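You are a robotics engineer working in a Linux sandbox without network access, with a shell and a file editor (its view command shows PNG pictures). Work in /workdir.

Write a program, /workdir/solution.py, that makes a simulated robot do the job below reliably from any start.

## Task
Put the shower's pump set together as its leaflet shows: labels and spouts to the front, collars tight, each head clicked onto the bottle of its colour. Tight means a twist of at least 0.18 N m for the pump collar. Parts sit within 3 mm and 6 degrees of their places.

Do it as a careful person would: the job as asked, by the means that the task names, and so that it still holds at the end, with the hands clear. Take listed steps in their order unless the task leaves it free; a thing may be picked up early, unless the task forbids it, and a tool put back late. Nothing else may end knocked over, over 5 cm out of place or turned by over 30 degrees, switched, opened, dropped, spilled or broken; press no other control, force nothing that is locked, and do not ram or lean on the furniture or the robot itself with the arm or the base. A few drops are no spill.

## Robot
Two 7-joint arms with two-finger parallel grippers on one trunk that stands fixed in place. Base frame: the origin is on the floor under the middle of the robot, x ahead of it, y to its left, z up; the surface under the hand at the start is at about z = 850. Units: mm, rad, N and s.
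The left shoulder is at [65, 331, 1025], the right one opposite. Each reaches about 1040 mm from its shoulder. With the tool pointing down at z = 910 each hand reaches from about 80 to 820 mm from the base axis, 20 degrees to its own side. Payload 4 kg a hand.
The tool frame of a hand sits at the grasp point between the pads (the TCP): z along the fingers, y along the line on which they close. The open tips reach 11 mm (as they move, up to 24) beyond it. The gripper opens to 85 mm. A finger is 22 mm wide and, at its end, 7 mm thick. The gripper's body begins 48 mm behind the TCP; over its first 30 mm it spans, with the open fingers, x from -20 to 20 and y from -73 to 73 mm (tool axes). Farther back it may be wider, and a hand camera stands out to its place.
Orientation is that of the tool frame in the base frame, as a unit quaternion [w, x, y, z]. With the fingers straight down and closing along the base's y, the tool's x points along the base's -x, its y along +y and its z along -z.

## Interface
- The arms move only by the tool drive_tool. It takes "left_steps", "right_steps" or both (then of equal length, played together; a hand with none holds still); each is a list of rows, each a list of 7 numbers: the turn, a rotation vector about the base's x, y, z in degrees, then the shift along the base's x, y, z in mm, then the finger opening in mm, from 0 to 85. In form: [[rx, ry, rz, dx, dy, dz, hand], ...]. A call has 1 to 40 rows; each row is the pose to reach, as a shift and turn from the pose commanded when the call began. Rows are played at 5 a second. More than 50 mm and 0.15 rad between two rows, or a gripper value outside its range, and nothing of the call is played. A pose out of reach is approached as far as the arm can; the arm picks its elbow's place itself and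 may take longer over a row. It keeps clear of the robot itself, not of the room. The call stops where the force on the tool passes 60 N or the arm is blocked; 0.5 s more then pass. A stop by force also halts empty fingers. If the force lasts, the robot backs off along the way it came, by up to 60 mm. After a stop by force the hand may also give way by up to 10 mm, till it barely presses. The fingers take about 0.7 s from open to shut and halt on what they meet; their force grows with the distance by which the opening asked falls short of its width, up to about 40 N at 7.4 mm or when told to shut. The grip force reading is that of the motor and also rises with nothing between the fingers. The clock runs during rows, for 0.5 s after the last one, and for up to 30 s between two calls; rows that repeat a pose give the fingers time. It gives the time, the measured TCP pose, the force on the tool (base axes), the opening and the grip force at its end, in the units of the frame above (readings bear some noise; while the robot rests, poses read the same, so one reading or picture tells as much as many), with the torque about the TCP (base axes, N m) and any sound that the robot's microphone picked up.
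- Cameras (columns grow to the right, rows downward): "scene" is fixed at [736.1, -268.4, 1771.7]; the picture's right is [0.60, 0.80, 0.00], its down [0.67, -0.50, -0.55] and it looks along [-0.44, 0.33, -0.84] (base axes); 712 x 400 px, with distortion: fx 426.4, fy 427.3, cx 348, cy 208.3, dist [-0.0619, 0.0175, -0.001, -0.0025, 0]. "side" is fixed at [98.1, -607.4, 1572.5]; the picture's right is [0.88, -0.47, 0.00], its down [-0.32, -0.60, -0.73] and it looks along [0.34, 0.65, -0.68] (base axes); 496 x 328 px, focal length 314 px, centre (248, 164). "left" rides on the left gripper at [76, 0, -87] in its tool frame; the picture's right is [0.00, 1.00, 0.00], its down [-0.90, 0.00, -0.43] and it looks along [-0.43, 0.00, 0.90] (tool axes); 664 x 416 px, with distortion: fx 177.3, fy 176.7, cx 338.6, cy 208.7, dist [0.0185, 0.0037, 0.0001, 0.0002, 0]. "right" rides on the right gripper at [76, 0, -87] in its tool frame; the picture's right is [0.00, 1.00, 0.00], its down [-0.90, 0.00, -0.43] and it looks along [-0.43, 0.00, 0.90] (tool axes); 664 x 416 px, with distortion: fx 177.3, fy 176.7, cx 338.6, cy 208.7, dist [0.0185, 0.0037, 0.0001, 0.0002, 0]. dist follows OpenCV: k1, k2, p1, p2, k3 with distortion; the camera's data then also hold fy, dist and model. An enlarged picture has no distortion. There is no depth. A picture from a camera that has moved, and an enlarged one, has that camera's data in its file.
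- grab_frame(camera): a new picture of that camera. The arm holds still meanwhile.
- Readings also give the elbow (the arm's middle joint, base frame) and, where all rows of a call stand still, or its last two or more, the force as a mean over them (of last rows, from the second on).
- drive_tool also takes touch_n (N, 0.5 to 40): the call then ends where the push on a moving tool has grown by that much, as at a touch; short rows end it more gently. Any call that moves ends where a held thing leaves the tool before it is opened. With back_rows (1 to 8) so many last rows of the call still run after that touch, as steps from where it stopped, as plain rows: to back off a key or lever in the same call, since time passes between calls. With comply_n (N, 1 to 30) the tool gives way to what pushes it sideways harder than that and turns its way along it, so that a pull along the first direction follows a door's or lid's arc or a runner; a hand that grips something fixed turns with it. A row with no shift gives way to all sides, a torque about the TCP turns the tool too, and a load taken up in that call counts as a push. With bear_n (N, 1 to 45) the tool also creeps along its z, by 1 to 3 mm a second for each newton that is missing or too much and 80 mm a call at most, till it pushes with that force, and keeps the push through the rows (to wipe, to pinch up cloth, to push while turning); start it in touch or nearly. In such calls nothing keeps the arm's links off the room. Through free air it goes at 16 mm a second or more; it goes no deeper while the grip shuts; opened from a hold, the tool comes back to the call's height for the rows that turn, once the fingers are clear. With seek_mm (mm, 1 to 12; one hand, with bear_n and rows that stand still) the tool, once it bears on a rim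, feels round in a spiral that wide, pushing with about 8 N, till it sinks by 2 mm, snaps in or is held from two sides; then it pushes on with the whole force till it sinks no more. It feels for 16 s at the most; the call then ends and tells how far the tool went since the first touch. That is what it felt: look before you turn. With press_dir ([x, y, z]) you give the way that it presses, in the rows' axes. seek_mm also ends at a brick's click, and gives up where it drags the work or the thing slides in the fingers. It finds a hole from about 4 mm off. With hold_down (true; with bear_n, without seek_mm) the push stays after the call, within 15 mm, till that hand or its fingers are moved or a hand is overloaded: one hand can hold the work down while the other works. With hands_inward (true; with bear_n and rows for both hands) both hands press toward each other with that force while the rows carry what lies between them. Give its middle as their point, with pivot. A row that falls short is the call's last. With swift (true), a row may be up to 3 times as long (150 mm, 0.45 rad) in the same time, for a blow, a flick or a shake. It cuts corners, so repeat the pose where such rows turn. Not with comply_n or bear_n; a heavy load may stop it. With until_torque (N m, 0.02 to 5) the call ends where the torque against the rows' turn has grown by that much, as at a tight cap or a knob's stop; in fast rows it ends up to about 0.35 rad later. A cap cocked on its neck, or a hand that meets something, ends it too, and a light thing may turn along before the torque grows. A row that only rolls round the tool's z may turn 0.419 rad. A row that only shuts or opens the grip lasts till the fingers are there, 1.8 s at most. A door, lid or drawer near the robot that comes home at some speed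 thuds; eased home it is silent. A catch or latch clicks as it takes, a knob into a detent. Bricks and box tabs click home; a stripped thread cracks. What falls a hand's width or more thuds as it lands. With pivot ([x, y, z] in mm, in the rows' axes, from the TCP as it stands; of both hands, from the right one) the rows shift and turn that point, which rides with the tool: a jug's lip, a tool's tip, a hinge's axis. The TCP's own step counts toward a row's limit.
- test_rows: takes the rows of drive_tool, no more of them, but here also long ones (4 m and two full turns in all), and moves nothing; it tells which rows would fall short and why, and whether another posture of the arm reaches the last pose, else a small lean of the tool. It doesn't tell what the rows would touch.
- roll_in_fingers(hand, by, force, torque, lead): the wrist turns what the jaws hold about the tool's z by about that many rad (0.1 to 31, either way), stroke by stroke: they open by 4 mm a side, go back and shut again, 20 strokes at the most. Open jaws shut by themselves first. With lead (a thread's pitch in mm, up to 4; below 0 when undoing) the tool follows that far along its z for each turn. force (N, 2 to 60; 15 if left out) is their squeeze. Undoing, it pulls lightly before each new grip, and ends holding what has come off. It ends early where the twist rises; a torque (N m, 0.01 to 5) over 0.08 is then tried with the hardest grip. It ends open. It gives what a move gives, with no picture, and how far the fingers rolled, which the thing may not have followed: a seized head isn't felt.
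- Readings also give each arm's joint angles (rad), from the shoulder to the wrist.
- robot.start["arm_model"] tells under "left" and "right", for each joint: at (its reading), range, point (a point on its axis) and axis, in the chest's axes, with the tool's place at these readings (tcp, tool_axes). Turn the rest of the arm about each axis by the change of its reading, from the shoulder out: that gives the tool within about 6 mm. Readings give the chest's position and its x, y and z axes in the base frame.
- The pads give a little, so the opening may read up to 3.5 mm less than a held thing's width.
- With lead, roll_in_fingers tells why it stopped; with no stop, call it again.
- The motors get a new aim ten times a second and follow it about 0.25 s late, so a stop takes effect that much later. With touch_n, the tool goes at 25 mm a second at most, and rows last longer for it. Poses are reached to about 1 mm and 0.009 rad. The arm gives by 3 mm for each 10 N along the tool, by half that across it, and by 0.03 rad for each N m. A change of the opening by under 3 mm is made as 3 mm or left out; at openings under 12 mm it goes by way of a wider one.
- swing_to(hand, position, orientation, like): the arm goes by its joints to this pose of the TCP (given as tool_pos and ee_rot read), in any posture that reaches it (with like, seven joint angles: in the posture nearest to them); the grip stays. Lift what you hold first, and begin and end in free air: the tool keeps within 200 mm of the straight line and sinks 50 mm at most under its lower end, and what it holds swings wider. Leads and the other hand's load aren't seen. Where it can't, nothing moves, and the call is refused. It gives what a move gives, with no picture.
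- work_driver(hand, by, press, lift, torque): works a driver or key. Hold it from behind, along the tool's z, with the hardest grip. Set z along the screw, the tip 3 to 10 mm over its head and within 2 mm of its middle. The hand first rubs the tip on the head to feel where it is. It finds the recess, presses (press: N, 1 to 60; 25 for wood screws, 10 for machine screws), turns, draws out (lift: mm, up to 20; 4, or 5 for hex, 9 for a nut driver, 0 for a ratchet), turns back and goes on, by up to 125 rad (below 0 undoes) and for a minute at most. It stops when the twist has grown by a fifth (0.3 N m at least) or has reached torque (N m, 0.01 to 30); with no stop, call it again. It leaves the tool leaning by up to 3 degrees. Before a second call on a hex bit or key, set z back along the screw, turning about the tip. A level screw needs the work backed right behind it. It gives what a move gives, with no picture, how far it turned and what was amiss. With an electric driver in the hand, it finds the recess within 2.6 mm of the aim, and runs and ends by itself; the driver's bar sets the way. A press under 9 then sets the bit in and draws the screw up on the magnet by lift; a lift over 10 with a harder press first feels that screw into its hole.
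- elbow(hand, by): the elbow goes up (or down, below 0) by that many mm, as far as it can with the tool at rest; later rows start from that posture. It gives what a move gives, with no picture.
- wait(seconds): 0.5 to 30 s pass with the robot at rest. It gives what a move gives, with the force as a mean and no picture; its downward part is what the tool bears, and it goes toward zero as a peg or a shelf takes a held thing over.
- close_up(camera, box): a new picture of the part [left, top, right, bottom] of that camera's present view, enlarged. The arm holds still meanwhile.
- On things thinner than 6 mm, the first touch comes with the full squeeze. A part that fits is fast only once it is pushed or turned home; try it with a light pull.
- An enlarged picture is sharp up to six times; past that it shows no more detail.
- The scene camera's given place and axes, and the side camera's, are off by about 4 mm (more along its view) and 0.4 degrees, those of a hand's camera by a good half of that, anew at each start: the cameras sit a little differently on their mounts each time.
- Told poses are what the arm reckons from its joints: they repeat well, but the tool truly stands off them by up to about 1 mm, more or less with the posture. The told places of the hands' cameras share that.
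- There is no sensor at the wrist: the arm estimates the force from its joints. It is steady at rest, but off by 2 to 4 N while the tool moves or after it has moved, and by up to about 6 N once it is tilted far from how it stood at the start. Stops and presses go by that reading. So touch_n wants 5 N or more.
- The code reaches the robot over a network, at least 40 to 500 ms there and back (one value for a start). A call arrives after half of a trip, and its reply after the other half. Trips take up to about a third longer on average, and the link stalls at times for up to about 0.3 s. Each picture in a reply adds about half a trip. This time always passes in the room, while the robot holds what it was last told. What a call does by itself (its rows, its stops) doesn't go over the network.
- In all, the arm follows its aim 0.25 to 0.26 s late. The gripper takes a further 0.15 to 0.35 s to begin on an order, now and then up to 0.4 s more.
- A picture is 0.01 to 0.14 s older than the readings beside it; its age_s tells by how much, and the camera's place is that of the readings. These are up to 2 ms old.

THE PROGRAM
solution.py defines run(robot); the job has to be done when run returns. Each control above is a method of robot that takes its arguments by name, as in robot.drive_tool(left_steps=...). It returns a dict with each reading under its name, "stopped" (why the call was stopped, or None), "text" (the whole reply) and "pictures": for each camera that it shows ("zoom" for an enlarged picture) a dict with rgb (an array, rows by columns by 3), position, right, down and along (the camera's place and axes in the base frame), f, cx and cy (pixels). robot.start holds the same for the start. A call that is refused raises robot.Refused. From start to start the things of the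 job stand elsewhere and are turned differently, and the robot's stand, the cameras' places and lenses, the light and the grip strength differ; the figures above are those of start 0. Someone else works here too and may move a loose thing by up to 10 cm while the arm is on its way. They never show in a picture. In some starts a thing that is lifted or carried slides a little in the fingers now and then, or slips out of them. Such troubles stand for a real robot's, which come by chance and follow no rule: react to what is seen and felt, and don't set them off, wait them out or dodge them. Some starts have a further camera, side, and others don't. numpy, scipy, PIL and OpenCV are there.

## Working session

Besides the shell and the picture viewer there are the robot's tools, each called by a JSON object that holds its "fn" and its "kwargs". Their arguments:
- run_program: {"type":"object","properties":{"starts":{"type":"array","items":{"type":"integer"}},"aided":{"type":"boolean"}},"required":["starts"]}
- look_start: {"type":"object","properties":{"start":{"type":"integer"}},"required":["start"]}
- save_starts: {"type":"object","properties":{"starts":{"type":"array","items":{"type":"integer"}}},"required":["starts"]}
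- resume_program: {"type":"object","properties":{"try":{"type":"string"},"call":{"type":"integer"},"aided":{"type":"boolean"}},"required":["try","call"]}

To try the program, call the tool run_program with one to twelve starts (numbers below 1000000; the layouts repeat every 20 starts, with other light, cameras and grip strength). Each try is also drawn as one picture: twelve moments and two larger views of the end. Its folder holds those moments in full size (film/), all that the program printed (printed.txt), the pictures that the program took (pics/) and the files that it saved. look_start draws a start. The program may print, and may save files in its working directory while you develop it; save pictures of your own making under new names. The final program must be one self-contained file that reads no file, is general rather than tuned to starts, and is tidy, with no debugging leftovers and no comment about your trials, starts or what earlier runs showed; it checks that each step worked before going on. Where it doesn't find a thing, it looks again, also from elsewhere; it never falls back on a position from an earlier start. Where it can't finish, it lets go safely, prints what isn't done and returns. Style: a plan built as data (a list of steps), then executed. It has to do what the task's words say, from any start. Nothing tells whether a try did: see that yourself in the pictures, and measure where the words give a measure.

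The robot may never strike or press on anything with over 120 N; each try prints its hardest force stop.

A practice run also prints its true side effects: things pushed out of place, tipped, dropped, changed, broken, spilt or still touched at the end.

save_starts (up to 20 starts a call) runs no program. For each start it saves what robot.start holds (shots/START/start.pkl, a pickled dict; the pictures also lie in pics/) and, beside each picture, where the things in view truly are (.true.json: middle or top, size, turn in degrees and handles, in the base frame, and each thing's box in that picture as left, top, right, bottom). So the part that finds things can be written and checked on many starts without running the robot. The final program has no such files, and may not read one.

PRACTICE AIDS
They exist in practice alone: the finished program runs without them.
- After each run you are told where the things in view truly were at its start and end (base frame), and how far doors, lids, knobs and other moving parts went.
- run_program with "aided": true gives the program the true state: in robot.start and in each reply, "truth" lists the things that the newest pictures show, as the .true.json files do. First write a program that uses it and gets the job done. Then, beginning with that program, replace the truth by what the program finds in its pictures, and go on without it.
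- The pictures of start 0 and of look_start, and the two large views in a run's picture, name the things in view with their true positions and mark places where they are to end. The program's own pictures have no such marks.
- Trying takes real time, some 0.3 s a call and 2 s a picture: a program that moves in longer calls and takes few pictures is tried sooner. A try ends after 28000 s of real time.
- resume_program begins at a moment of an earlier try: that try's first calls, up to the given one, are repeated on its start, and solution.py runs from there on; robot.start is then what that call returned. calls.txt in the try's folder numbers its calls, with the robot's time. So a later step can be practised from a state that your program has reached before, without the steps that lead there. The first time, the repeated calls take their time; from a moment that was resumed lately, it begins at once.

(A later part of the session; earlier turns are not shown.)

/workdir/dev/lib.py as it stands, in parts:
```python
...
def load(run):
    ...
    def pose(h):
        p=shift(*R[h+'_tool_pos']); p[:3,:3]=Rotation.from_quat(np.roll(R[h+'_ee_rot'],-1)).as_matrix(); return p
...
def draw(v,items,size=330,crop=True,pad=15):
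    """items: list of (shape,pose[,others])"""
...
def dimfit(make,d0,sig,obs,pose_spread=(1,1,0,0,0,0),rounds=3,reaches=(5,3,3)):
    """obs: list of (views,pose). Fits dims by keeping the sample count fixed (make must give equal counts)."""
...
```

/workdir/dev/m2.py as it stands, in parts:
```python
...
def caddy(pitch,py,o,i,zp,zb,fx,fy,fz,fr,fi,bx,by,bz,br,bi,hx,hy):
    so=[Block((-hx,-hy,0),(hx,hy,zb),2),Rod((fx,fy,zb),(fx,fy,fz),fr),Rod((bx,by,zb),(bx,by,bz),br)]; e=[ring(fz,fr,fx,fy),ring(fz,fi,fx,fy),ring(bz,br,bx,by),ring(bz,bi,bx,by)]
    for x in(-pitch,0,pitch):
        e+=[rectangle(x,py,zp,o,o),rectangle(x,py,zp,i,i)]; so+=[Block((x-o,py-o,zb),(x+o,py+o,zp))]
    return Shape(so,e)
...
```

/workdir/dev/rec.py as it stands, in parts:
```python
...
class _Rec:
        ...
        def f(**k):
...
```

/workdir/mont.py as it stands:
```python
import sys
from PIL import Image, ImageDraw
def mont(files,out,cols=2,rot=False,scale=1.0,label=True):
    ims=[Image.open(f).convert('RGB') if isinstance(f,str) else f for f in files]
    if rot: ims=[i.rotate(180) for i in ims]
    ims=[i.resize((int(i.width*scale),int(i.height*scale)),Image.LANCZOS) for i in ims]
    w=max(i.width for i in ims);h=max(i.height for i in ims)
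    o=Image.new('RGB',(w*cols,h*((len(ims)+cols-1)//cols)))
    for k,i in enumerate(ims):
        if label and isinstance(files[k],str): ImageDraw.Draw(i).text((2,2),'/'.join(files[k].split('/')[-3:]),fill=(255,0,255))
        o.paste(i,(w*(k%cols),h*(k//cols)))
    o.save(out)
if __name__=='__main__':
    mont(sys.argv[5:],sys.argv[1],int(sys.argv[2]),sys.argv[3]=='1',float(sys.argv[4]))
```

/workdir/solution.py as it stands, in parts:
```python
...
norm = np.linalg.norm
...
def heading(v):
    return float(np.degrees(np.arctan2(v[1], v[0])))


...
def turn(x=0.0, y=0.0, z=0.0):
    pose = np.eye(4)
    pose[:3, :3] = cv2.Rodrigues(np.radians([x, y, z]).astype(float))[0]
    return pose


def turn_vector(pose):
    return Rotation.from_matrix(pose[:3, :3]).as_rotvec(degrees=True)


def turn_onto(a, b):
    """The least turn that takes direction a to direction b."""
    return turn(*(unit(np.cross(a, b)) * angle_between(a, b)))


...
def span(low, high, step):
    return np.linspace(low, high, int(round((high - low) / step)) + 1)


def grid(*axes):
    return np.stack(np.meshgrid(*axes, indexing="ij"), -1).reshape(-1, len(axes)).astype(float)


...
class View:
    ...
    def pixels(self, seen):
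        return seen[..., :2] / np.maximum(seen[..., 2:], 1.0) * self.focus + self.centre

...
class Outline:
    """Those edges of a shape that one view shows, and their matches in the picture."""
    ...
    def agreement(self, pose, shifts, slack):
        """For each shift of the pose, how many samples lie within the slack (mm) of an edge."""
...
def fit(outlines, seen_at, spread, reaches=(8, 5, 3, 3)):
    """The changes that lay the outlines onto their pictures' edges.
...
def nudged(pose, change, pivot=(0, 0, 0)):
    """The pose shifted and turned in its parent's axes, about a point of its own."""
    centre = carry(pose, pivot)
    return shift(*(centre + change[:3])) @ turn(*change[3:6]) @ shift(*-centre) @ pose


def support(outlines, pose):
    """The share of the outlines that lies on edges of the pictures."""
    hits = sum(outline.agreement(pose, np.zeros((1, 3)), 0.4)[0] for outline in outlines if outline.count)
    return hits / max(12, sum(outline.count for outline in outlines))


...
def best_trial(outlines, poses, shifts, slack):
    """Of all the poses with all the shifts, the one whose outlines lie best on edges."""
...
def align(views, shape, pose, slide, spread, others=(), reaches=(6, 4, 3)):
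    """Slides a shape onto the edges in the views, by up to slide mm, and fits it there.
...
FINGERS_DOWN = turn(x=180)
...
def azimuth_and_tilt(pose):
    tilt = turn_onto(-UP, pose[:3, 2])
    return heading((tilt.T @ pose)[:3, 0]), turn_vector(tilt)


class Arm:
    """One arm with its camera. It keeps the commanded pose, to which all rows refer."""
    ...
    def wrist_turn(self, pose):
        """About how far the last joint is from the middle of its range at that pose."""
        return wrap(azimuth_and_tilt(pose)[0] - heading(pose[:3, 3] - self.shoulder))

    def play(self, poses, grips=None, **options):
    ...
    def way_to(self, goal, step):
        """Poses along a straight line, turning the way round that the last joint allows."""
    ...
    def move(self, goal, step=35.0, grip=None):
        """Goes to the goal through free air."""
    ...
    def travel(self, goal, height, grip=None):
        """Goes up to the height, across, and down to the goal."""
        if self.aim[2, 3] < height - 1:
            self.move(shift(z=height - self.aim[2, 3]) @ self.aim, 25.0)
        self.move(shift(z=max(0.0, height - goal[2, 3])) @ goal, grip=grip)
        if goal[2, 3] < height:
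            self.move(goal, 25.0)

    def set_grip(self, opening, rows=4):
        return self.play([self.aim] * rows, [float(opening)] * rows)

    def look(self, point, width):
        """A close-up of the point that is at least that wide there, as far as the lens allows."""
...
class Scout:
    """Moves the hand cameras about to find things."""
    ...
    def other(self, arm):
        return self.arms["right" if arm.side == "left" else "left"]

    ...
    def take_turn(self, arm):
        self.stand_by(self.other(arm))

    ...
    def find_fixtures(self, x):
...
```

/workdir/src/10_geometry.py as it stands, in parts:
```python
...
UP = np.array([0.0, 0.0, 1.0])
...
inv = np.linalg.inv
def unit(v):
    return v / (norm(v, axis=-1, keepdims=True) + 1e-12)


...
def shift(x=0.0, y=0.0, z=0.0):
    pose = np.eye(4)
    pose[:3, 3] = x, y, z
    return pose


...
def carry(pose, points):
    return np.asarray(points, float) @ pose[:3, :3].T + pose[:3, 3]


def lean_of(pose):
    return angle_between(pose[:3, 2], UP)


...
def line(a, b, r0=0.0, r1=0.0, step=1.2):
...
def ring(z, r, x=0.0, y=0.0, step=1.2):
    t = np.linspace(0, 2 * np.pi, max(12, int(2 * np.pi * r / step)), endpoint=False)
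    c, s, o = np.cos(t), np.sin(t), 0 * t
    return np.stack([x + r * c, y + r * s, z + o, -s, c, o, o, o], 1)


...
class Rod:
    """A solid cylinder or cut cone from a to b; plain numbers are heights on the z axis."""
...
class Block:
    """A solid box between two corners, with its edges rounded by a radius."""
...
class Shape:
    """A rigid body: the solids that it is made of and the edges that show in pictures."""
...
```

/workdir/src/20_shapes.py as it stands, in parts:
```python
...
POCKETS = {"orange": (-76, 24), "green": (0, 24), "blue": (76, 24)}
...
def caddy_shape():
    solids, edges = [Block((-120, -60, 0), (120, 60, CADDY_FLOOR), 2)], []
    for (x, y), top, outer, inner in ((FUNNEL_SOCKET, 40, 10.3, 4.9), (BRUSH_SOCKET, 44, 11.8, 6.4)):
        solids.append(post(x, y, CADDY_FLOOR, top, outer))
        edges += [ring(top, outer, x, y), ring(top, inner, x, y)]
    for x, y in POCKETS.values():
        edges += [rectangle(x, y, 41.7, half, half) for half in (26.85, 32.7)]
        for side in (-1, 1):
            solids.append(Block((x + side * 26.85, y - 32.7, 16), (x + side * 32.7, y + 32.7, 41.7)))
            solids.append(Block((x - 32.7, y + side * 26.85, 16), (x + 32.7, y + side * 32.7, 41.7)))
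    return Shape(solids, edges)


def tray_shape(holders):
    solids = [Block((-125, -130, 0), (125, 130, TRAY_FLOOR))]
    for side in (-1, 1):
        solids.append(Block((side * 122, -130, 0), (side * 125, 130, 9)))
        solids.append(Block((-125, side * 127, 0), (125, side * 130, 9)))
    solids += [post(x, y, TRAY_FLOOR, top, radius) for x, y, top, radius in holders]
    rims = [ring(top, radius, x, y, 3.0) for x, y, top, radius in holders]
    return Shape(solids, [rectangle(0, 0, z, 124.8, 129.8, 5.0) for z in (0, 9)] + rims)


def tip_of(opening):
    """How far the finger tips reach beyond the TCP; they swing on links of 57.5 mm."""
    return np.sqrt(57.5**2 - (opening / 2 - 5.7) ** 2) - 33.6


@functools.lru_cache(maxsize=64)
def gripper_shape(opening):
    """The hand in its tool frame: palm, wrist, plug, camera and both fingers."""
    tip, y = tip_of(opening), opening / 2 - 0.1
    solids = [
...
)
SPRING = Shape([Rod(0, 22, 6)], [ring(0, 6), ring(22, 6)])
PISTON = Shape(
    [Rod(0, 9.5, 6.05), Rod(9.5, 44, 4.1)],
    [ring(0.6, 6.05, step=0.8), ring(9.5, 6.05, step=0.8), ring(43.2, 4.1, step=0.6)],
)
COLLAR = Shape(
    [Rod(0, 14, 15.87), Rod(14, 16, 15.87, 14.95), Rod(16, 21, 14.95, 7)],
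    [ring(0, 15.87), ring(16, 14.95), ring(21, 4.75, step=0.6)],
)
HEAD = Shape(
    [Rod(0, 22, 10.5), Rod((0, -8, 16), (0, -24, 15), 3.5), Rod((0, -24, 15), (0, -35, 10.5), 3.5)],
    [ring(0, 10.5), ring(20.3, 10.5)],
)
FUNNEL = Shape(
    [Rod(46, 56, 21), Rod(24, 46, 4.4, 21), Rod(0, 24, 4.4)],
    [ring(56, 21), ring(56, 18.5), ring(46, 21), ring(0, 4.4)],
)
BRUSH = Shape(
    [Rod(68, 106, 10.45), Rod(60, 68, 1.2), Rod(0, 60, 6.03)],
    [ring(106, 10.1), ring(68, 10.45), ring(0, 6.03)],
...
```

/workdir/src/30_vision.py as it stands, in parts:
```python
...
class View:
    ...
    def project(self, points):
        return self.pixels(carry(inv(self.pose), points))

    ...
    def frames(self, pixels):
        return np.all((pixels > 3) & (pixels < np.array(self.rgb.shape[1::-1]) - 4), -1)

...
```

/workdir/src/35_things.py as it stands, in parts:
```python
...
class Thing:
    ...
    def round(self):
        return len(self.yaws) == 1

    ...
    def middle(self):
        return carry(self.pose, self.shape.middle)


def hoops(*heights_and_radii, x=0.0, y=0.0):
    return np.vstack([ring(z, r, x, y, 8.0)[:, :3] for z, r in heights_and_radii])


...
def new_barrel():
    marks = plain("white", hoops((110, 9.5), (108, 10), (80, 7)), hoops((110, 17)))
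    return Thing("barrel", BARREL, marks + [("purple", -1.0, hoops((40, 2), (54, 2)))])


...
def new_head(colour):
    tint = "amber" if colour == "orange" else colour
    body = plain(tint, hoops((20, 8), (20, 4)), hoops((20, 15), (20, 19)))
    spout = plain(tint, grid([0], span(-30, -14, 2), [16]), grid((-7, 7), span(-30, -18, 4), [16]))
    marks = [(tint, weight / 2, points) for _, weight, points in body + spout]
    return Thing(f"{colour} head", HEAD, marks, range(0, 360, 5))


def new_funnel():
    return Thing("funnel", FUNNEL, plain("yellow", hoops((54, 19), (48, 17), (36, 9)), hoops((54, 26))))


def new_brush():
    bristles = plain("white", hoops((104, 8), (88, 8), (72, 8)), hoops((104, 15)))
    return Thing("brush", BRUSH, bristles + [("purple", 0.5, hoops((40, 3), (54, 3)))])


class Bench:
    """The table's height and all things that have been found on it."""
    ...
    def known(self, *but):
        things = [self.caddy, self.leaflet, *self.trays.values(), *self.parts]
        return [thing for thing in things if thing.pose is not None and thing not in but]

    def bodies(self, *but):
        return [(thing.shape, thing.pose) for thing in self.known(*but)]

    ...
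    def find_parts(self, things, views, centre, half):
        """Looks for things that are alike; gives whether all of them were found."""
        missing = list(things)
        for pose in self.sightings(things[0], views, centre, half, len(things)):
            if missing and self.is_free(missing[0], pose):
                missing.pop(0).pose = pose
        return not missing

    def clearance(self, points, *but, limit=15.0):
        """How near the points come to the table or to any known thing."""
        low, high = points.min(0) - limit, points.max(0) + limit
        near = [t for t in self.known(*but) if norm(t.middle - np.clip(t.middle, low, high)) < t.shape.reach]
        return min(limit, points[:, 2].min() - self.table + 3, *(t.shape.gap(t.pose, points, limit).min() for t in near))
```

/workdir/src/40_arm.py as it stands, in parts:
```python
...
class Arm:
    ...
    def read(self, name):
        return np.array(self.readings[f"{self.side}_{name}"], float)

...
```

{"fn": "run_program", "kwargs": {"starts": [1], "aided": true}}

```text
start 1: the program ran to its end; ended at 108 s after 72 calls; force stops 0; side effects: none; picture: runs/009_start1/film.png
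truly, at the start (base frame, mm): shower caddy base middle [370.0, 72.0, 872.0], turned -90.0 degrees; pump barrel middle [351.0, 249.0, 910.0], turned -90.0 degrees; pump spring middle [235.0, -147.0, 866.0], turned 173.0 degrees; pump piston middle [217.0, -202.0, 872.0], turned -136.0 degrees; empty shampoo bottle middle [432.0, 340.0, 912.0], turned -90.0 degrees; pump barrel middle [350.0, 311.0, 910.0], turned -90.0 degrees; pump spring middle [320.0, -243.0, 866.0], turned 66.0 degrees; pump piston middle [270.0, -328.0, 877.0], turned 138.0 degrees; empty conditioner bottle middle [432.0, 426.0, 912.0], turned -90.0 degrees; pump barrel middle [351.0, 375.0, 910.0], turned -90.0 degrees; pump spring middle [430.0, -399.0, 861.0], turned -158.0 degrees; pump piston middle [318.0, -347.0, 877.0], turned 26.0 degrees; empty body wash bottle middle [415.0, 255.0, 912.0], turned -164.0 degrees; refill funnel middle [237.0, 147.0, 878.0], turned -36.0 degrees; bottle brush middle [272.0, 360.0, 908.0], turned -90.0 degrees; pump collar middle [364.0, -170.0, 865.0], turned -90.0 degrees
truly, at the end (base frame, mm): shower caddy base middle [370.0, 72.0, 872.0], turned -90.0 degrees; pump barrel middle [351.0, 249.0, 910.0], turned -90.0 degrees; pump spring middle [235.0, -147.0, 866.0], turned 173.0 degrees; pump piston middle [217.0, -202.0, 872.0], turned -136.0 degrees; empty shampoo bottle middle [432.0, 340.0, 912.0], turned -90.0 degrees; pump barrel middle [350.0, 311.0, 910.0], turned -90.0 degrees; pump spring middle [320.0, -243.0, 866.0], turned 66.0 degrees; pump piston middle [270.0, -328.0, 877.0], turned 138.0 degrees; empty conditioner bottle middle [432.0, 426.0, 912.0], turned -90.0 degrees; pump barrel middle [351.0, 375.0, 910.0], turned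 -90.0 degrees; pump spring middle [430.0, -399.0, 861.0], turned -158.0 degrees; pump piston middle [318.0, -347.0, 877.0], turned 26.0 degrees; empty body wash bottle middle [415.0, 255.0, 912.0], turned -164.0 degrees; refill funnel middle [237.0, 147.0, 878.0], turned -36.0 degrees; bottle brush middle [272.0, 360.0, 908.0], turned -90.0 degrees; pump collar middle [364.0, -170.0, 865.0], turned -90.0 degrees
```

```bash
cd /workdir && grep -v '^   #' runs/009_start1/out.txt; rm -f v/*.png; cat >> dev/lib.py <<'E'
def loadcal(run):
    V,cams,T=load(run); c,things,table=pickle.load(open(run+'/state.pkl','rb'))
    for h in cams: cams[h].mount,cams[h].gains=c[h]
    return V,things,T
def toolat(run,call,h):
    R={}
    for e in pickle.load(open(run+'/log.pkl','rb'))[:call+1]: R.update(e[2])
    p=shift(*R[h+'_tool_pos']); p[:3,:3]=Rotation.from_quat(np.roll(R[h+'_ee_rot'],-1)).as_matrix(); return p,R[h+'_opening']
def dots(v,P,col=(0,255,255)):
    im=v.rgb.copy(); uv=v.project(P)
    for p in uv[v.frames(uv)]: im[int(round(p[1])),int(round(p[0]))]=col
    return Image.fromarray(im)
E
cd dev; python - <<'E'
from lib import *
run='/workdir/runs/009_start1'; V,things,T=loadcal(run); ims=[]
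for i in(22,24,26,28,23,27):
    p,o=toolat(run,V[i].call,'right'); ims.append(dots(V[i],carry(p,gripper_shape(o).skin)))
mont(ims,'../v/a.png',2)
mont([Image.fromarray(v.rgb) for v in V[30:]],'../v/b.png',4,scale=.6)
E
```

```text
calibrated left [369.47  72.22 849.93] 0.95294815 0.9780792897544502 [ 75.93  -0.5  -88.77]
calibrated right [369.58  72.8  850.15] 0.94492704 0.9848054026385977 [ 76.05   0.23 -86.36]
caddy [369.58  72.8  850.04] -90.06924233778014
leaflet [509.77  -0.49 850.04] 1.935128506774064
tray [351.35 339.63 850.04] -0.048351965385590695
tray [ 349.99 -259.26  850.04] -0.06643949745842985
orange head [ 433.58 -332.36  855.03] -156.68922323889606
green head [ 446.05 -238.47  855.04] -101.79004542161795
blue head [ 446.49 -170.19  855.03] -85.91889388539659
collar [ 363.93 -169.4   855.02] -1.501234983020637e-05
collar [ 363.8  -234.5   854.99] -1.0139018104348883e-06
collar [ 363.68 -299.55  854.99] -1.8745121650407112e-05
piston [ 317.52 -346.9   855.02] -1.5320803964881694e-05
piston [ 269.33 -327.77  855.03] -3.4788912534775655e-05
piston [ 216.66 -201.3   850.02] -2.1019053764359325e-06
spring [ 235.06 -146.38  855.05] 1.7694928570516904e-06
spring [ 319.91 -242.29  855.04] 1.619048686876429e-05
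spring [ 430.03 -400.16  850.04] 2.5257912469214747e-07
```

View /workdir/v/a.png

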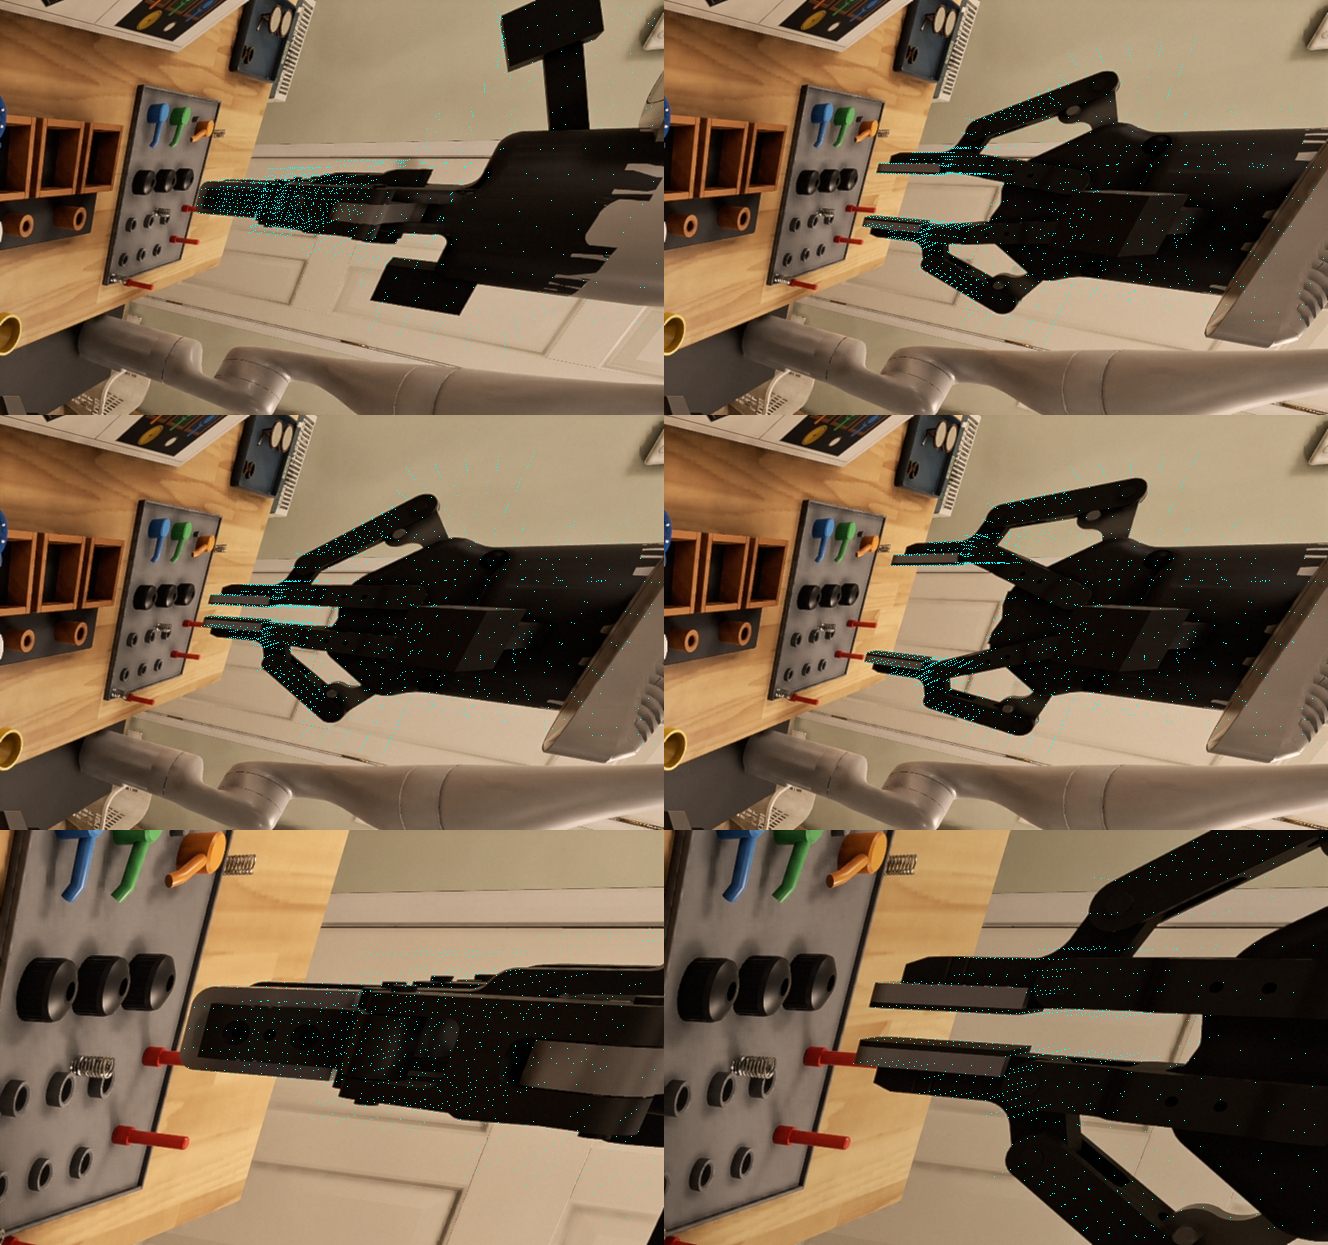

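View /workdir/v/b.png

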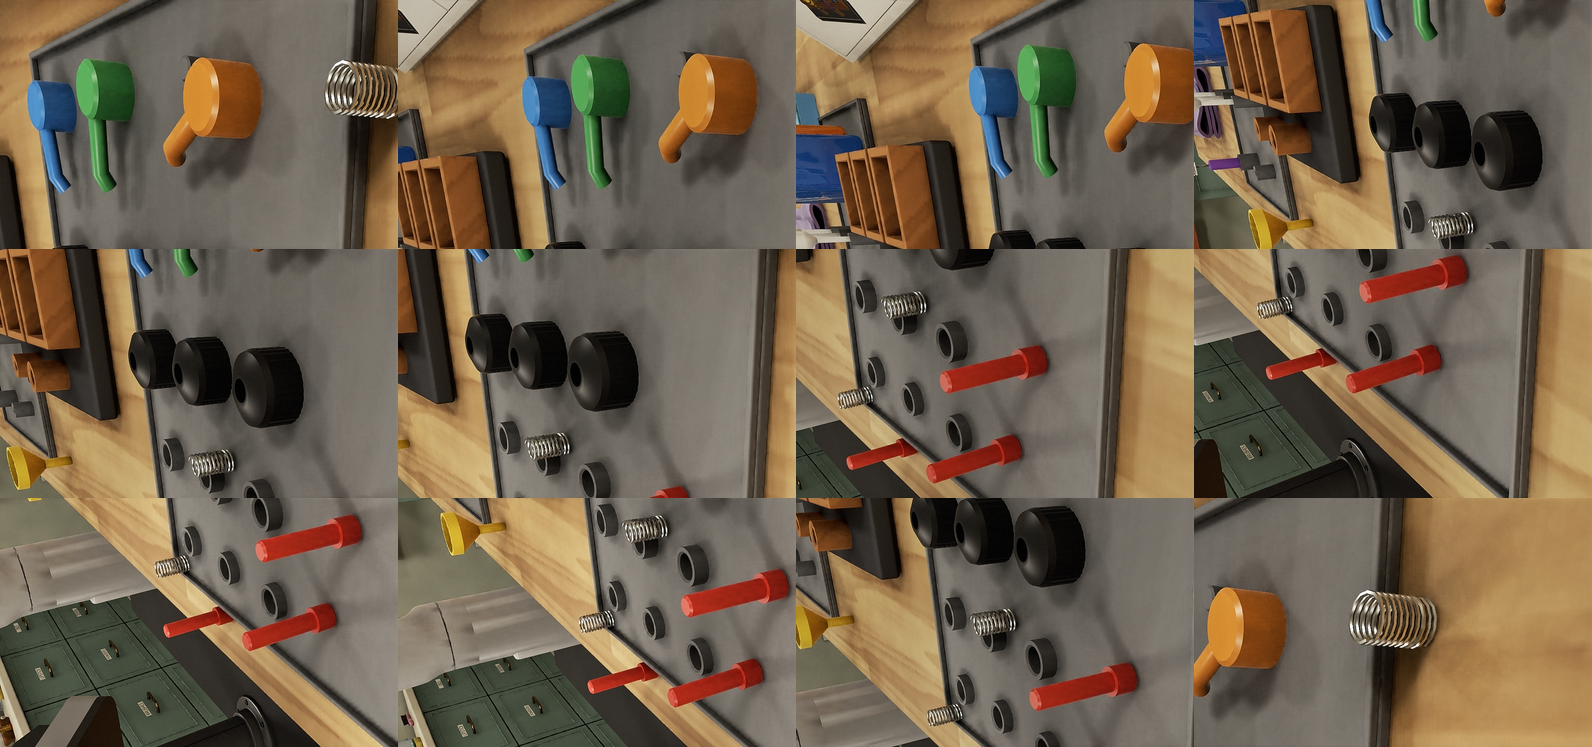

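```bash
cd /workdir; rm -f v/*.png; cat >> dev/lib.py <<'E'
def plane(v,T,u,w,ur,wr,k=4,g=10,o=(0,0,0)):
    """rectify plane spanned by local axes u (right), w (up) of pose T"""
    a,b=np.meshgrid(np.arange(*ur,1/k),np.arange(wr[1],wr[0],-1/k)); P=carry(T,a[...,None]*np.array(u)+b[...,None]*np.array(w)+o)
    im=cv2.remap(v.rgb,np.float32(v.project(P)),None,cv2.INTER_CUBIC); im=np.uint8(255*(im/255)**.6); ov=im.copy()
    for x in range(int(np.ceil(ur[0]/g))*g,int(ur[1]),g): X=int((x-ur[0])*k); cv2.line(ov,(X,0),(X,9999),(0,255,255)); cv2.putText(im,str(x),(X-8,10),0,.35,(0,0,255))
    for z in range(int(np.ceil(wr[0]/g))*g,int(wr[1]),g): Y=int((wr[1]-z)*k); cv2.line(ov,(0,Y),(9999,Y),(0,255,255)); cv2.putText(im,str(z),(0,Y+3),0,.35,(0,0,255))
    return Image.fromarray(cv2.addWeighted(im,.75,ov,.25,0))
def facing(v,T):
    d=carry(inv(T),v.eye); return unit(np.array([-d[1],d[0],0]))
E
cd dev; python - <<'E'
from lib import *
run='/workdir/runs/009_start1'; V,things,T=loadcal(run); ims=[]
for i,u in((22,(1,0,0)),(26,(0,1,0)),(28,(0,1,0))):
    p,o=toolat(run,V[i].call,'right'); ims.append(plane(V[i],p,u,(0,0,-1),(-90,110),(-30,190),2.6,20))
for i,u,off in((23,(1,0,0),(0,-21.7,0)),(27,(0,1,0),(11,0,0))):
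    p,o=toolat(run,V[i].call,'right'); print(o,tip_of(o)); ims.append(plane(V[i],p,u,(0,0,-1),(-40,40),(-30,50),6.5,10,off))
ims.append(plane(V[41],things[-1][1],facing(V[41],things[-1][1]),UP,(-15,15),(-5,28),17,5))
mont(ims,'../v/a.png',3); ims=[]
O={}
for k,(n,p) in enumerate(things[4:]): O.setdefault(n.split()[-1],[]).append(([V[30+k]]*3+V[16:22],p))
def go(name,make,d0,sig,sp=(1,1,0,0,0,0),**k):
    d,m,obs=dimfit(make,np.array(d0)+.0137,sig,O[name],sp,7,**k); print(name,d,m,[o[1][:3,3] for o in obs],[round(lean_of(o[1]),1) for o in obs])
    for vs,p in obs[:2]: ims.append(draw(vs[0],[(make(d),p)],size=400))
go('head',lambda d:Shape([Rod(0,d[1],d[2],d[10]),Rod(d[1],d[0],d[10],d[11]),Rod((0,-8,d[3]),(0,-d[4],d[5]),d[6]),Rod((0,-d[4],d[5]),(0,-d[7],d[8]),d[6],d[9])],[ring(0,d[2]),ring(d[1],d[10]),ring(d[0],d[11])]),[21.5,20,10.8,15,30,14,3.6,37,10.5,3.2,10.8,9.5],[2]*12,(1,1,1,2,2,2))
go('piston',lambda d:Shape([Rod(d[0],d[1],d[2]),Rod(d[1],d[3],d[4])],[ring(d[0],d[2]),ring(d[1],d[2]),ring(d[3],d[4]),ring(44,d[5])]),[0,9.5,6.05,43,4.1,3.3],[2]*6,(1,1,1,0,0,0))
mont(ims,'../v/b.png',4)
E
```

```text
30.2 23.126448857653692
8.6 23.882953995075788
head [20.98 18.8  10.96 14.38 29.16 13.68  3.63 36.81 10.16  2.85 10.9   9.92] 0.5472966999778195 [array([ 433.63, -332.1 ,  854.99]), array([ 445.57, -237.2 ,  854.33]), array([ 445.53, -169.18,  854.6 ])] [0.3, 0.2, 1.5]
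piston [ 0.8   9.94  6.03 43.08  4.12  3.35] 0.2739277479093487 [array([ 317.71, -346.48,  854.71]), array([ 269.65, -327.39,  854.72]), array([ 216.54, -201.3 ,  849.76])] [0.1, 0.1, 0.0]
```

View /workdir/v/a.png

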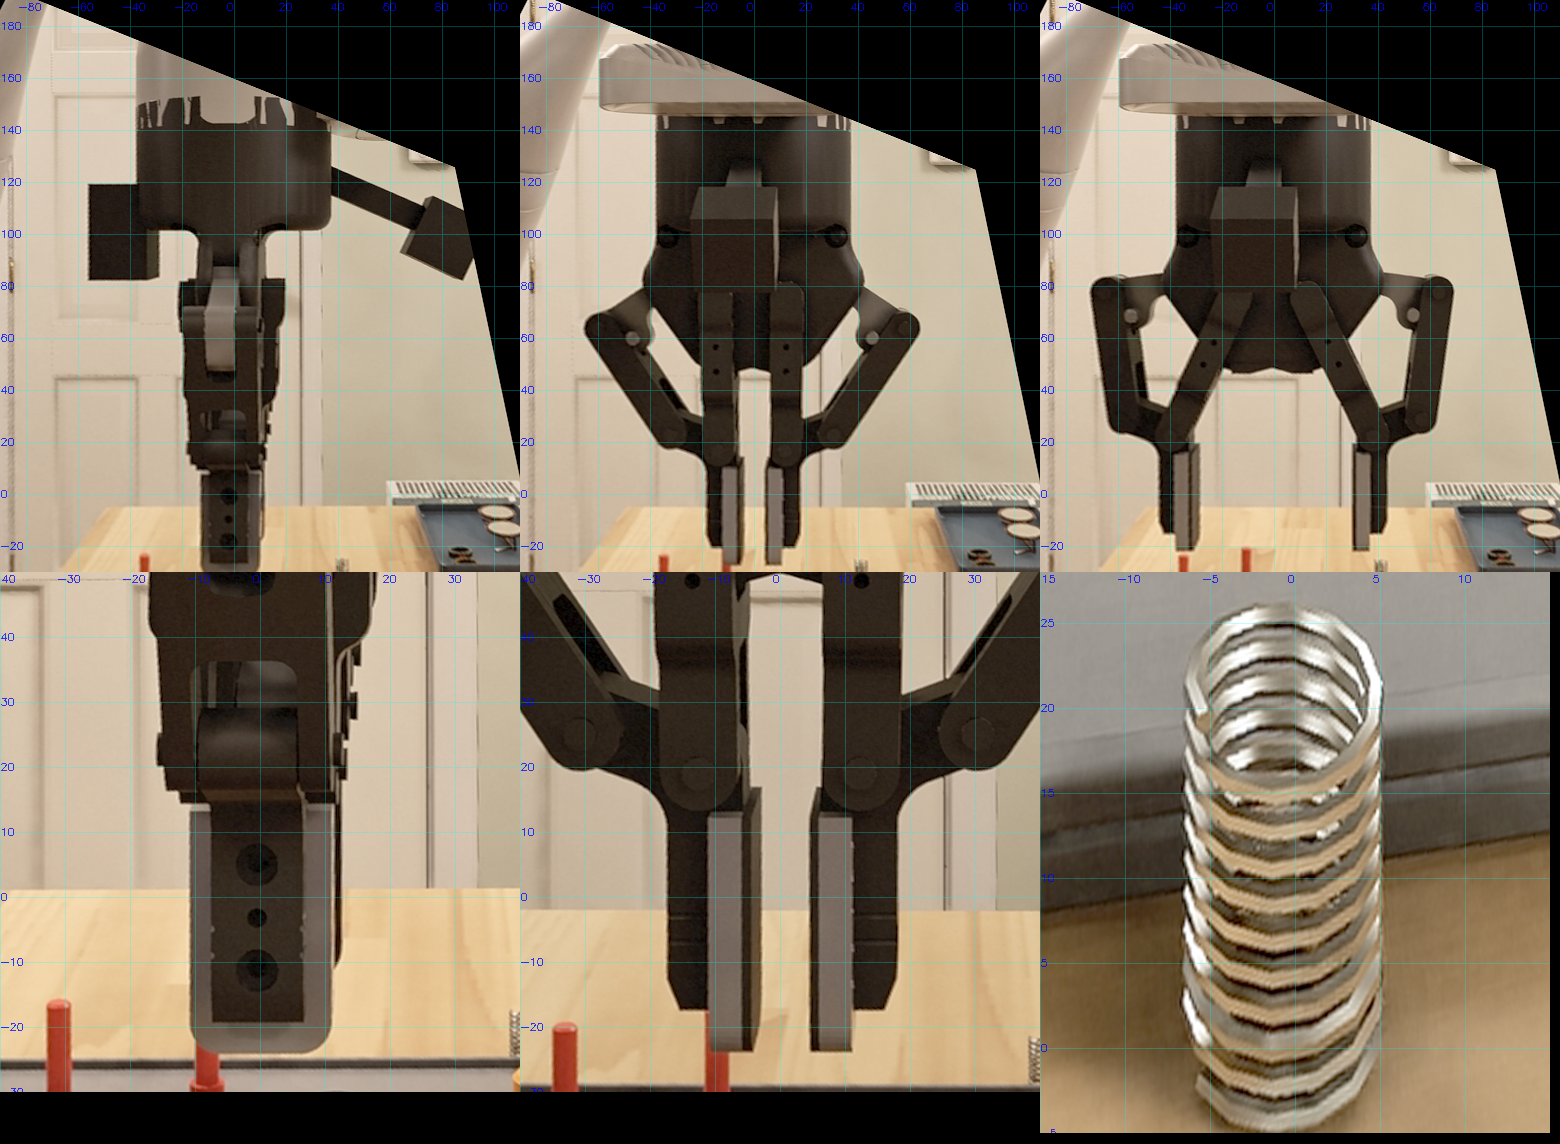

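View /workdir/v/b.png

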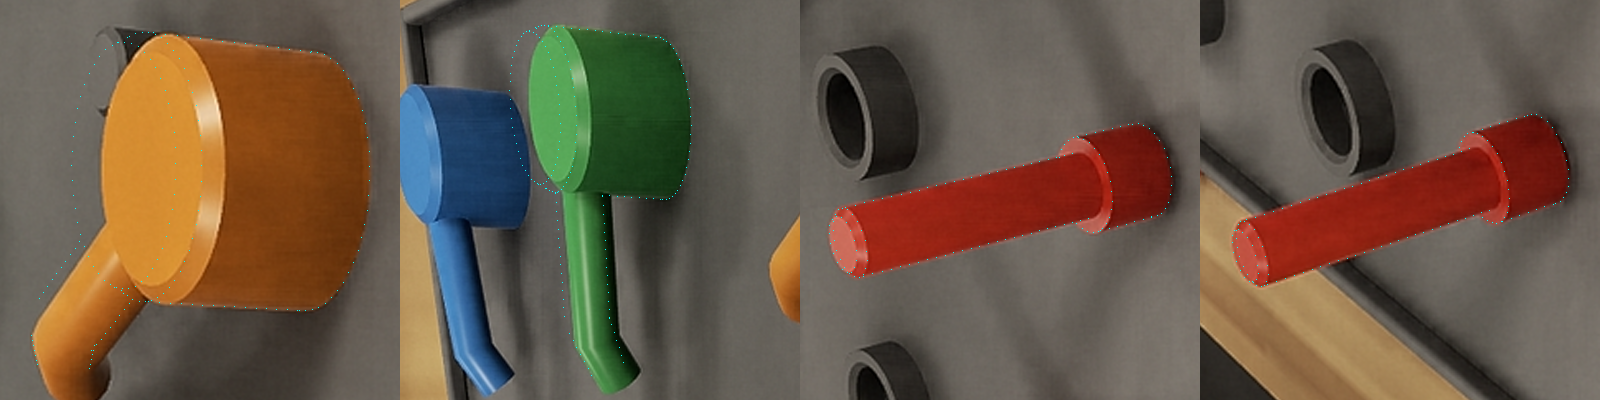

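```bash
cd /workdir; rm -f v/*.png; python - <<'E'
s=open('src/20_shapes.py').read()
a=s.index("    solids = [\n        Block((-22, -74"); b=s.index("        edges += [\n            line((-10.5")
s=s[:a]+'''    solids = [
        Block((-20, -43, -102), (20, 43, -48)),
        Rod(-200, -101, 39),
        Block((-57, -16, -120), (-28, 16, -82)),
        Block((38, -8, -127), (70, 8, -100)),
        Block((63, -15, -116), (98, 15, -82)),
        Block((30, -47, -170), (80, 47, -143)),
    ]
    edges = []
    for s in (-1, 1):
        solids += [
            Block((-11, s * y, tip - 37.5), (11, s * (y + 6.7), tip)),
            Block((-7.5, s * (y + 6), tip - 38), (7.5, s * (y + 13.8), tip - 5)),
            Block((-17, s * (y + 2), tip - 56), (17, s * (y + 16), tip - 37)),
            Block((-19.5, s * 8, -50), (19.5, s * (y + 16), tip - 56)),
            Rod((0, s * (y + 26), tip - 48), (0, s * (58 + y / 6), -62 - y / 2), 10),
        ]
'''+s[b:]
s=s.replace('''    [Rod(0, 9.5, 6.05), Rod(9.5, 44, 4.1)],
    [ring(0.6, 6.05, step=0.8), ring(9.5, 6.05, step=0.8), ring(43.2, 4.1, step=0.6)],''','''    [Rod(0, 0.8, 5.3, 6.05), Rod(0.8, 10, 6.05), Rod(10, 43.1, 4.1), Rod(43.1, 44, 4.1, 3.35)],
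    [ring(0.8, 6.05, step=0.8), ring(10, 6.05, step=0.8), ring(43.1, 4.1), ring(44, 3.35, step=0.5)],''')
open('src/20_shapes.py','w').write(s)
E
cd dev; python - <<'E'
from lib import *
run='/workdir/runs/009_start1'; V,things,T=loadcal(run); ims=[]
O={}
for k,(n,p) in enumerate(things[4:]): O.setdefault(n.split()[-1],[]).append(([V[30+k]]*3+V[16:22],p))
def go(name,make,d0,sig,sp=(1,1,0,0,0,0),**k):
    d,m,obs=dimfit(make,np.array(d0)+.0137,sig,O[name],sp,7,**k); print(name,d,m,[o[1][:3,3] for o in obs],[round(lean_of(o[1]),1) for o in obs])
    for vs,p in (obs[0],obs[2]): ims.append(draw(vs[0],[(make(d),p)],size=400))
go('head',lambda d:Shape([Rod(0,d[1],d[2]),Rod(d[1],d[0],d[2],d[10]),Rod((0,-8,d[3]),(0,-d[4],d[5]),d[6],d[11]),Rod((0,-d[4],d[5]),(0,-d[7],d[8]),d[11],d[9])],[ring(0,d[2]),ring(d[1],d[2]),ring(d[0],d[10])]),[18,16.5,10.9,12.5,30,11.5,3.6,37,7.5,3.,9.7,3.3],[2]*12,(1,1,1,2,2,2),reaches=(8,5,3))
go('collar',lambda d:Shape([Rod(0,d[0],d[1]),Rod(d[0],d[2],d[1],d[3]),Rod(d[2],d[4],d[3],d[5])],[ring(0,d[1]),ring(d[2],d[3]),ring(d[4],d[6])]),[14,15.87,16,14.95,21,7,4.75],[2]*7,(1,1,1,0,0,0))
mont(ims,'../v/b.png',4)
E
```

```text
head [18.02 16.48 11.   13.08 30.07 12.02  3.8  37.32  8.04  3.29  9.51  3.71] 0.20497741006734177 [array([ 433.74, -331.35,  854.51]), array([ 445.66, -237.31,  854.46]), array([ 445.67, -169.33,  854.41])] [0.1, 0.2, 0.3]
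collar [13.57 15.92 16.89 14.98 20.92  7.64  4.76] 0.26678087330316175 [array([ 363.71, -169.4 ,  854.68]), array([ 363.67, -234.36,  854.68]), array([ 363.66, -299.44,  854.66])] [0.1, 0.0, 0.1]
```

View /workdir/v/b.png

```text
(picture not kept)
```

```bash
cd /workdir; python - <<'E'
s=open('src/20_shapes.py').read()
a=s.index("COLLAR = Shape("); b=s.index("FUNNEL = Shape(")
s=s[:a]+'''COLLAR = Shape(
    [Rod(0, 13.6, 15.9), Rod(13.6, 16.9, 15.9, 15), Rod(16.9, 21, 15, 7.6)],
    [ring(0, 15.9), ring(16.9, 15), ring(21, 4.75, step=0.6)],
)
HEAD = Shape(
    [
        Rod(0, 16.5, 11),
        Rod(16.5, 18, 11, 9.5),
        Rod((0, -8, 13), (0, -30, 12), 3.8, 3.7),
        Rod((0, -30, 12), (0, -37.3, 8), 3.7, 3.3),
    ],
    [ring(0, 11), ring(16.5, 11), ring(18, 9.5)],
)
'''+s[b:]
s=s.replace("Shape([Rod(0, 22, 6)], [ring(0, 6), ring(22, 6)])","Shape([Rod(0, 22, 5.9)], [ring(0, 5.9), ring(22, 5.9)])")
open('src/20_shapes.py','w').write(s)
s=open('src/35_things.py').read()
s=s.replace("hoops((20, 8), (20, 4)), hoops((20, 15), (20, 19))","hoops((16, 8), (16, 4)), hoops((16, 15), (16, 19))").replace("span(-30, -14, 2), [16])","span(-30, -14, 2), [12])").replace("span(-30, -18, 4), [16])","span(-30, -18, 4), [12])")
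open('src/35_things.py','w').write(s)
E
cat > dev/e5.py <<'E'
@dataclass(frozen=True)
class Grip:
    width: float
    height: float
    depth: float
    squeeze: float
    spins: tuple = tuple(range(0, 360, 15))

    def tool(self, spin, pitch):
        return shift(z=self.height) @ turn(z=spin) @ FINGERS_DOWN @ turn(y=pitch) @ shift(z=self.depth - tip_of(self.width))

GRIPS = {
 'bottle': Grip(24.8,108,6,4), 'barrel': Grip(24.5,109.3,9,4), 'spring': Grip(11.8,17,6,3), 'piston': Grip(8.2,36,8,4),
 'collar': Grip(31.8,9,6,5), 'head': Grip(22,10,7,6,(-105,-90,-75,75,90,105)), 'funnel': Grip(42,51,7,3), 'brush': Grip(20.9,95,10,4)}

def fmt(p): return f"{p[:3,3]} lean {turn_vector(turn_onto(UP,p[:3,2]))[:2]} yaw {heading(p[:,0]):.1f}"
class Fitter:
    def __init__(s, arms, bench, scout): s.arms, s.bench, s.scout = arms, bench, scout
    def room(s, arm, tool, opening, *but):
        if abs(arm.wrist_turn(tool)) > 135: return -99
        points = carry(tool, gripper_shape(opening).skin)
        return s.bench.clearance(points, *but, limit=8)
    def pick(s, arm, part, goal):
        g = GRIPS[part.name.split()[-1]]; s.scout.take_turn(arm)
        def merit(spin):
            t = part.pose @ g.tool(spin, 0); m = s.room(arm, t, g.width + 10, part) - abs(azimuth_and_tilt(t)[0]) / 100
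            if not part.round: m += s.room(arm, goal @ g.tool(spin, 0), g.width + 10, part)
            return m
        spin = max(g.spins, key=merit); tool = part.pose @ g.tool(spin, 0)
        arm.travel(shift(z=40) @ tool, 1080, g.width + 10)
        v = arm.look(part.middle, 2 * part.shape.reach + 50); old = part.pose
        part.pose, share = align([v], part.shape, part.pose, 3, (1, 1, 0, .2, .2, 0 if part.round else 2), s.bench.bodies(part))
        print('PICK', part.name, fmt(part.pose), 'moved', (part.pose - old)[:3, 3], share)
        tool = part.pose @ g.tool(spin, 0)
        arm.play(arm.way_to(tool, 5) + [tool], touch_n=8); arm.set_grip(g.width - g.squeeze, 6)
        s.hold = inv(arm.pose) @ part.pose; s.g = g; s.hold[1, 3] = 0; part.pose = None
        arm.move(shift(z=45) @ arm.aim, 10)
    def measure(s, arm, part, base):
        mid = carry(arm.pose @ s.hold, part.shape.middle) - UP * 10; w = 2 * part.shape.reach + 50
        own, watch = arm.look(mid, w), s.scout.other(arm).look(mid, w); tool = own.tool; hand = [(own.hand, tool)]
        held = tool @ s.hold; rest = s.bench.bodies(base) + [(part.shape, held)]
        ob, wb = Outline(own, base.shape, base.pose, rest), Outline(watch, base.shape, base.pose, rest + hand)
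        op, wp = Outline(own, part.shape, held, s.bench.bodies()), Outline(watch, part.shape, held, s.bench.bodies() + hand)
        sq = grid(span(-3, 3, .4), span(-3, 3, .4), [0]); place = best_trial([ob], [base.pose], sq, .4) if ob.count else base.pose
        sh = sq @ watch.pose[:3, :3].T; off = sh[sum(o.agreement(p, sh, .4) for o, p in ((wb, place), (wp, held)) if o.count).argmax()]
        def seen(c):
            h, b = tool @ nudged(s.hold, c[:6], UP * s.g.height), nudged(place, c[6:12], base.shape.middle); e, w = inv(own.pose), inv(watch.pose) @ shift(*(off + c[12:]))
            return e @ b, w @ b, e @ h, w @ h
        c = fit([ob, wb, op, wp], seen, (2, .5, 2, .5, 3, 0 if part.round else 2, 1.5, 1.5, .5, .3, .3, 0 if base.round else 1, 1, 1, 1), (8, 5, 3, 3))
        S = seen(c); sup = [round(float(support([o], o.view.pose @ p)), 2) for o, p in zip([ob, wb, op, wp], S)]
        s.hold = nudged(s.hold, c[:6], UP * s.g.height); new = nudged(place, c[6:12], base.shape.middle)
        print('MEAS', part.name, 'hold', c[:6], 'base', (new - base.pose)[:3, 3], 'off', off + c[12:], sup, [o.count for o in (ob, wb, op, wp)]); base.pose = new
        dbg(part.name, [(own, [(ob, S[0]), (op, S[2])]), (watch, [(wb, S[1]), (wp, S[3])])])
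    def place(s, arm, part, base, seat, mouth, stop):
        def tool(h):
            goal = shift(*carry(base.pose, np.array(seat) + UP * mouth)) @ shift(z=h - mouth) @ turn(z=heading(s.bench.caddy.pose[:, 0]))
            return goal @ turn(z=spin) @ inv(s.hold)
        spin = 0
        if part.round: spin = -azimuth_and_tilt(tool(0))[0]
        arm.travel(tool(mouth + 15), 1040 + s.hold[2, 3]); s.measure(arm, part, base)
        arm.move(tool(mouth + 4), 5); s.measure(arm, part, base)
        r = arm.play([tool(h) for h in [mouth + 2, mouth + 1, *span(mouth, stop, 1.5), stop]], touch_n=6)
        print('DOWN', part.name, 'short by', (arm.pose - tool(stop))[:3, 3], r['stopped'])
        part.pose = arm.pose @ s.hold; s.final = tool(0) @ s.hold
    def leave(s, arm, part):
        arm.set_grip(s.g.width + 10, 5); arm.move(shift(z=45) @ arm.aim, 8); part.pose = s.final
        top = carry(part.pose, UP * 2 * part.shape.middle[2]); vs = [a.look(top, 100) for a in (arm, s.scout.other(arm))]
        dbg(part.name + '_end', [(v, [(Outline(v, part.shape, part.pose, s.bench.bodies(part)), inv(v.pose) @ part.pose)]) for v in vs])
        for t in arm.readings.get('truth', []):
            if norm(np.array(t['centre'][:2]) - top[:2]) < 20: print('   TRUTH', t)
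_n = [0]
def dbg(name, items):
    ims = []
    for v, os_ in items:
        im = v.rgb.copy()
        for (o, seen), col in zip(os_, ((0, 255, 255), (255, 0, 255))):
            uv = v.pixels(carry(seen, o.points)); uv = np.rint(uv[v.frames(uv)]).astype(int); im[uv[:, 1], uv[:, 0]] = col
        ims.append(im)
    _n[0] += 1; cv2.imwrite(f'd{_n[0]:03d}_{name.replace(" ", "_")}.png', np.hstack(ims)[..., ::-1])
def run(robot):
    import os; print(os.path.exists('/workdir/dev/lib.py'), os.getcwd())
    R=dict(robot.start); arms={s:Arm(robot,s,R) for s in('left','right')}; b=Bench(); sc=Scout(arms,b); L,Rt=arms.values()
    left=[*map(new_bottle,POCKETS),new_brush(),new_funnel()]+[new_barrel() for _ in POCKETS]
    right=[*map(new_head,POCKETS)]+[f() for f in(new_collar,new_piston,new_spring) for _ in POCKETS]
    b.parts=left+right
    sc.find_fixtures(400); sc.find_parts(Rt,right); sc.find_parts(L,left); F=Fitter(arms,b,sc)
    try:
        for k,xy in enumerate(POCKETS.values()):
            F.pick(L,left[k],b.caddy.pose@shift(*xy,16)); F.place(L,left[k],b.caddy,(*xy,16),26,0.5); F.leave(L,left[k])
        for k in range(3):
            F.pick(L,left[5+k],None); F.place(L,left[5+k],left[k],(0,0,5.7),46,9.5); F.leave(L,left[5+k])
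        for k in range(3):
            F.pick(Rt,right[9+k],None); F.place(Rt,right[9+k],left[5+k],(0,0,72),38.3,29); F.leave(Rt,right[9+k])
        for k in range(3):
            F.pick(Rt,right[6+k],None); F.place(Rt,right[6+k],left[5+k],(0,0,94),16.3,5); F.leave(Rt,right[6+k])
    finally:
        _pickle.dump(({s:(a.camera.mount,a.camera.gains) for s,a in arms.items()},[(t.name,t.pose) for t in b.known()],b.table),open('state.pkl','wb'))
E
sed -i 's/arm.travel(tool(mouth + 15), 1040 + s.hold\[2, 3\]); s.measure(arm, part, base)/arm.travel(tool(mouth + 15 + 60 * (part.name == "barrel")), 1040 + s.hold[2, 3]); s.measure(arm, part, base)/' dev/e5.py
cat src/*.py dev/e5.py dev/rec.py > solution.py
```

```text
(no output)
```

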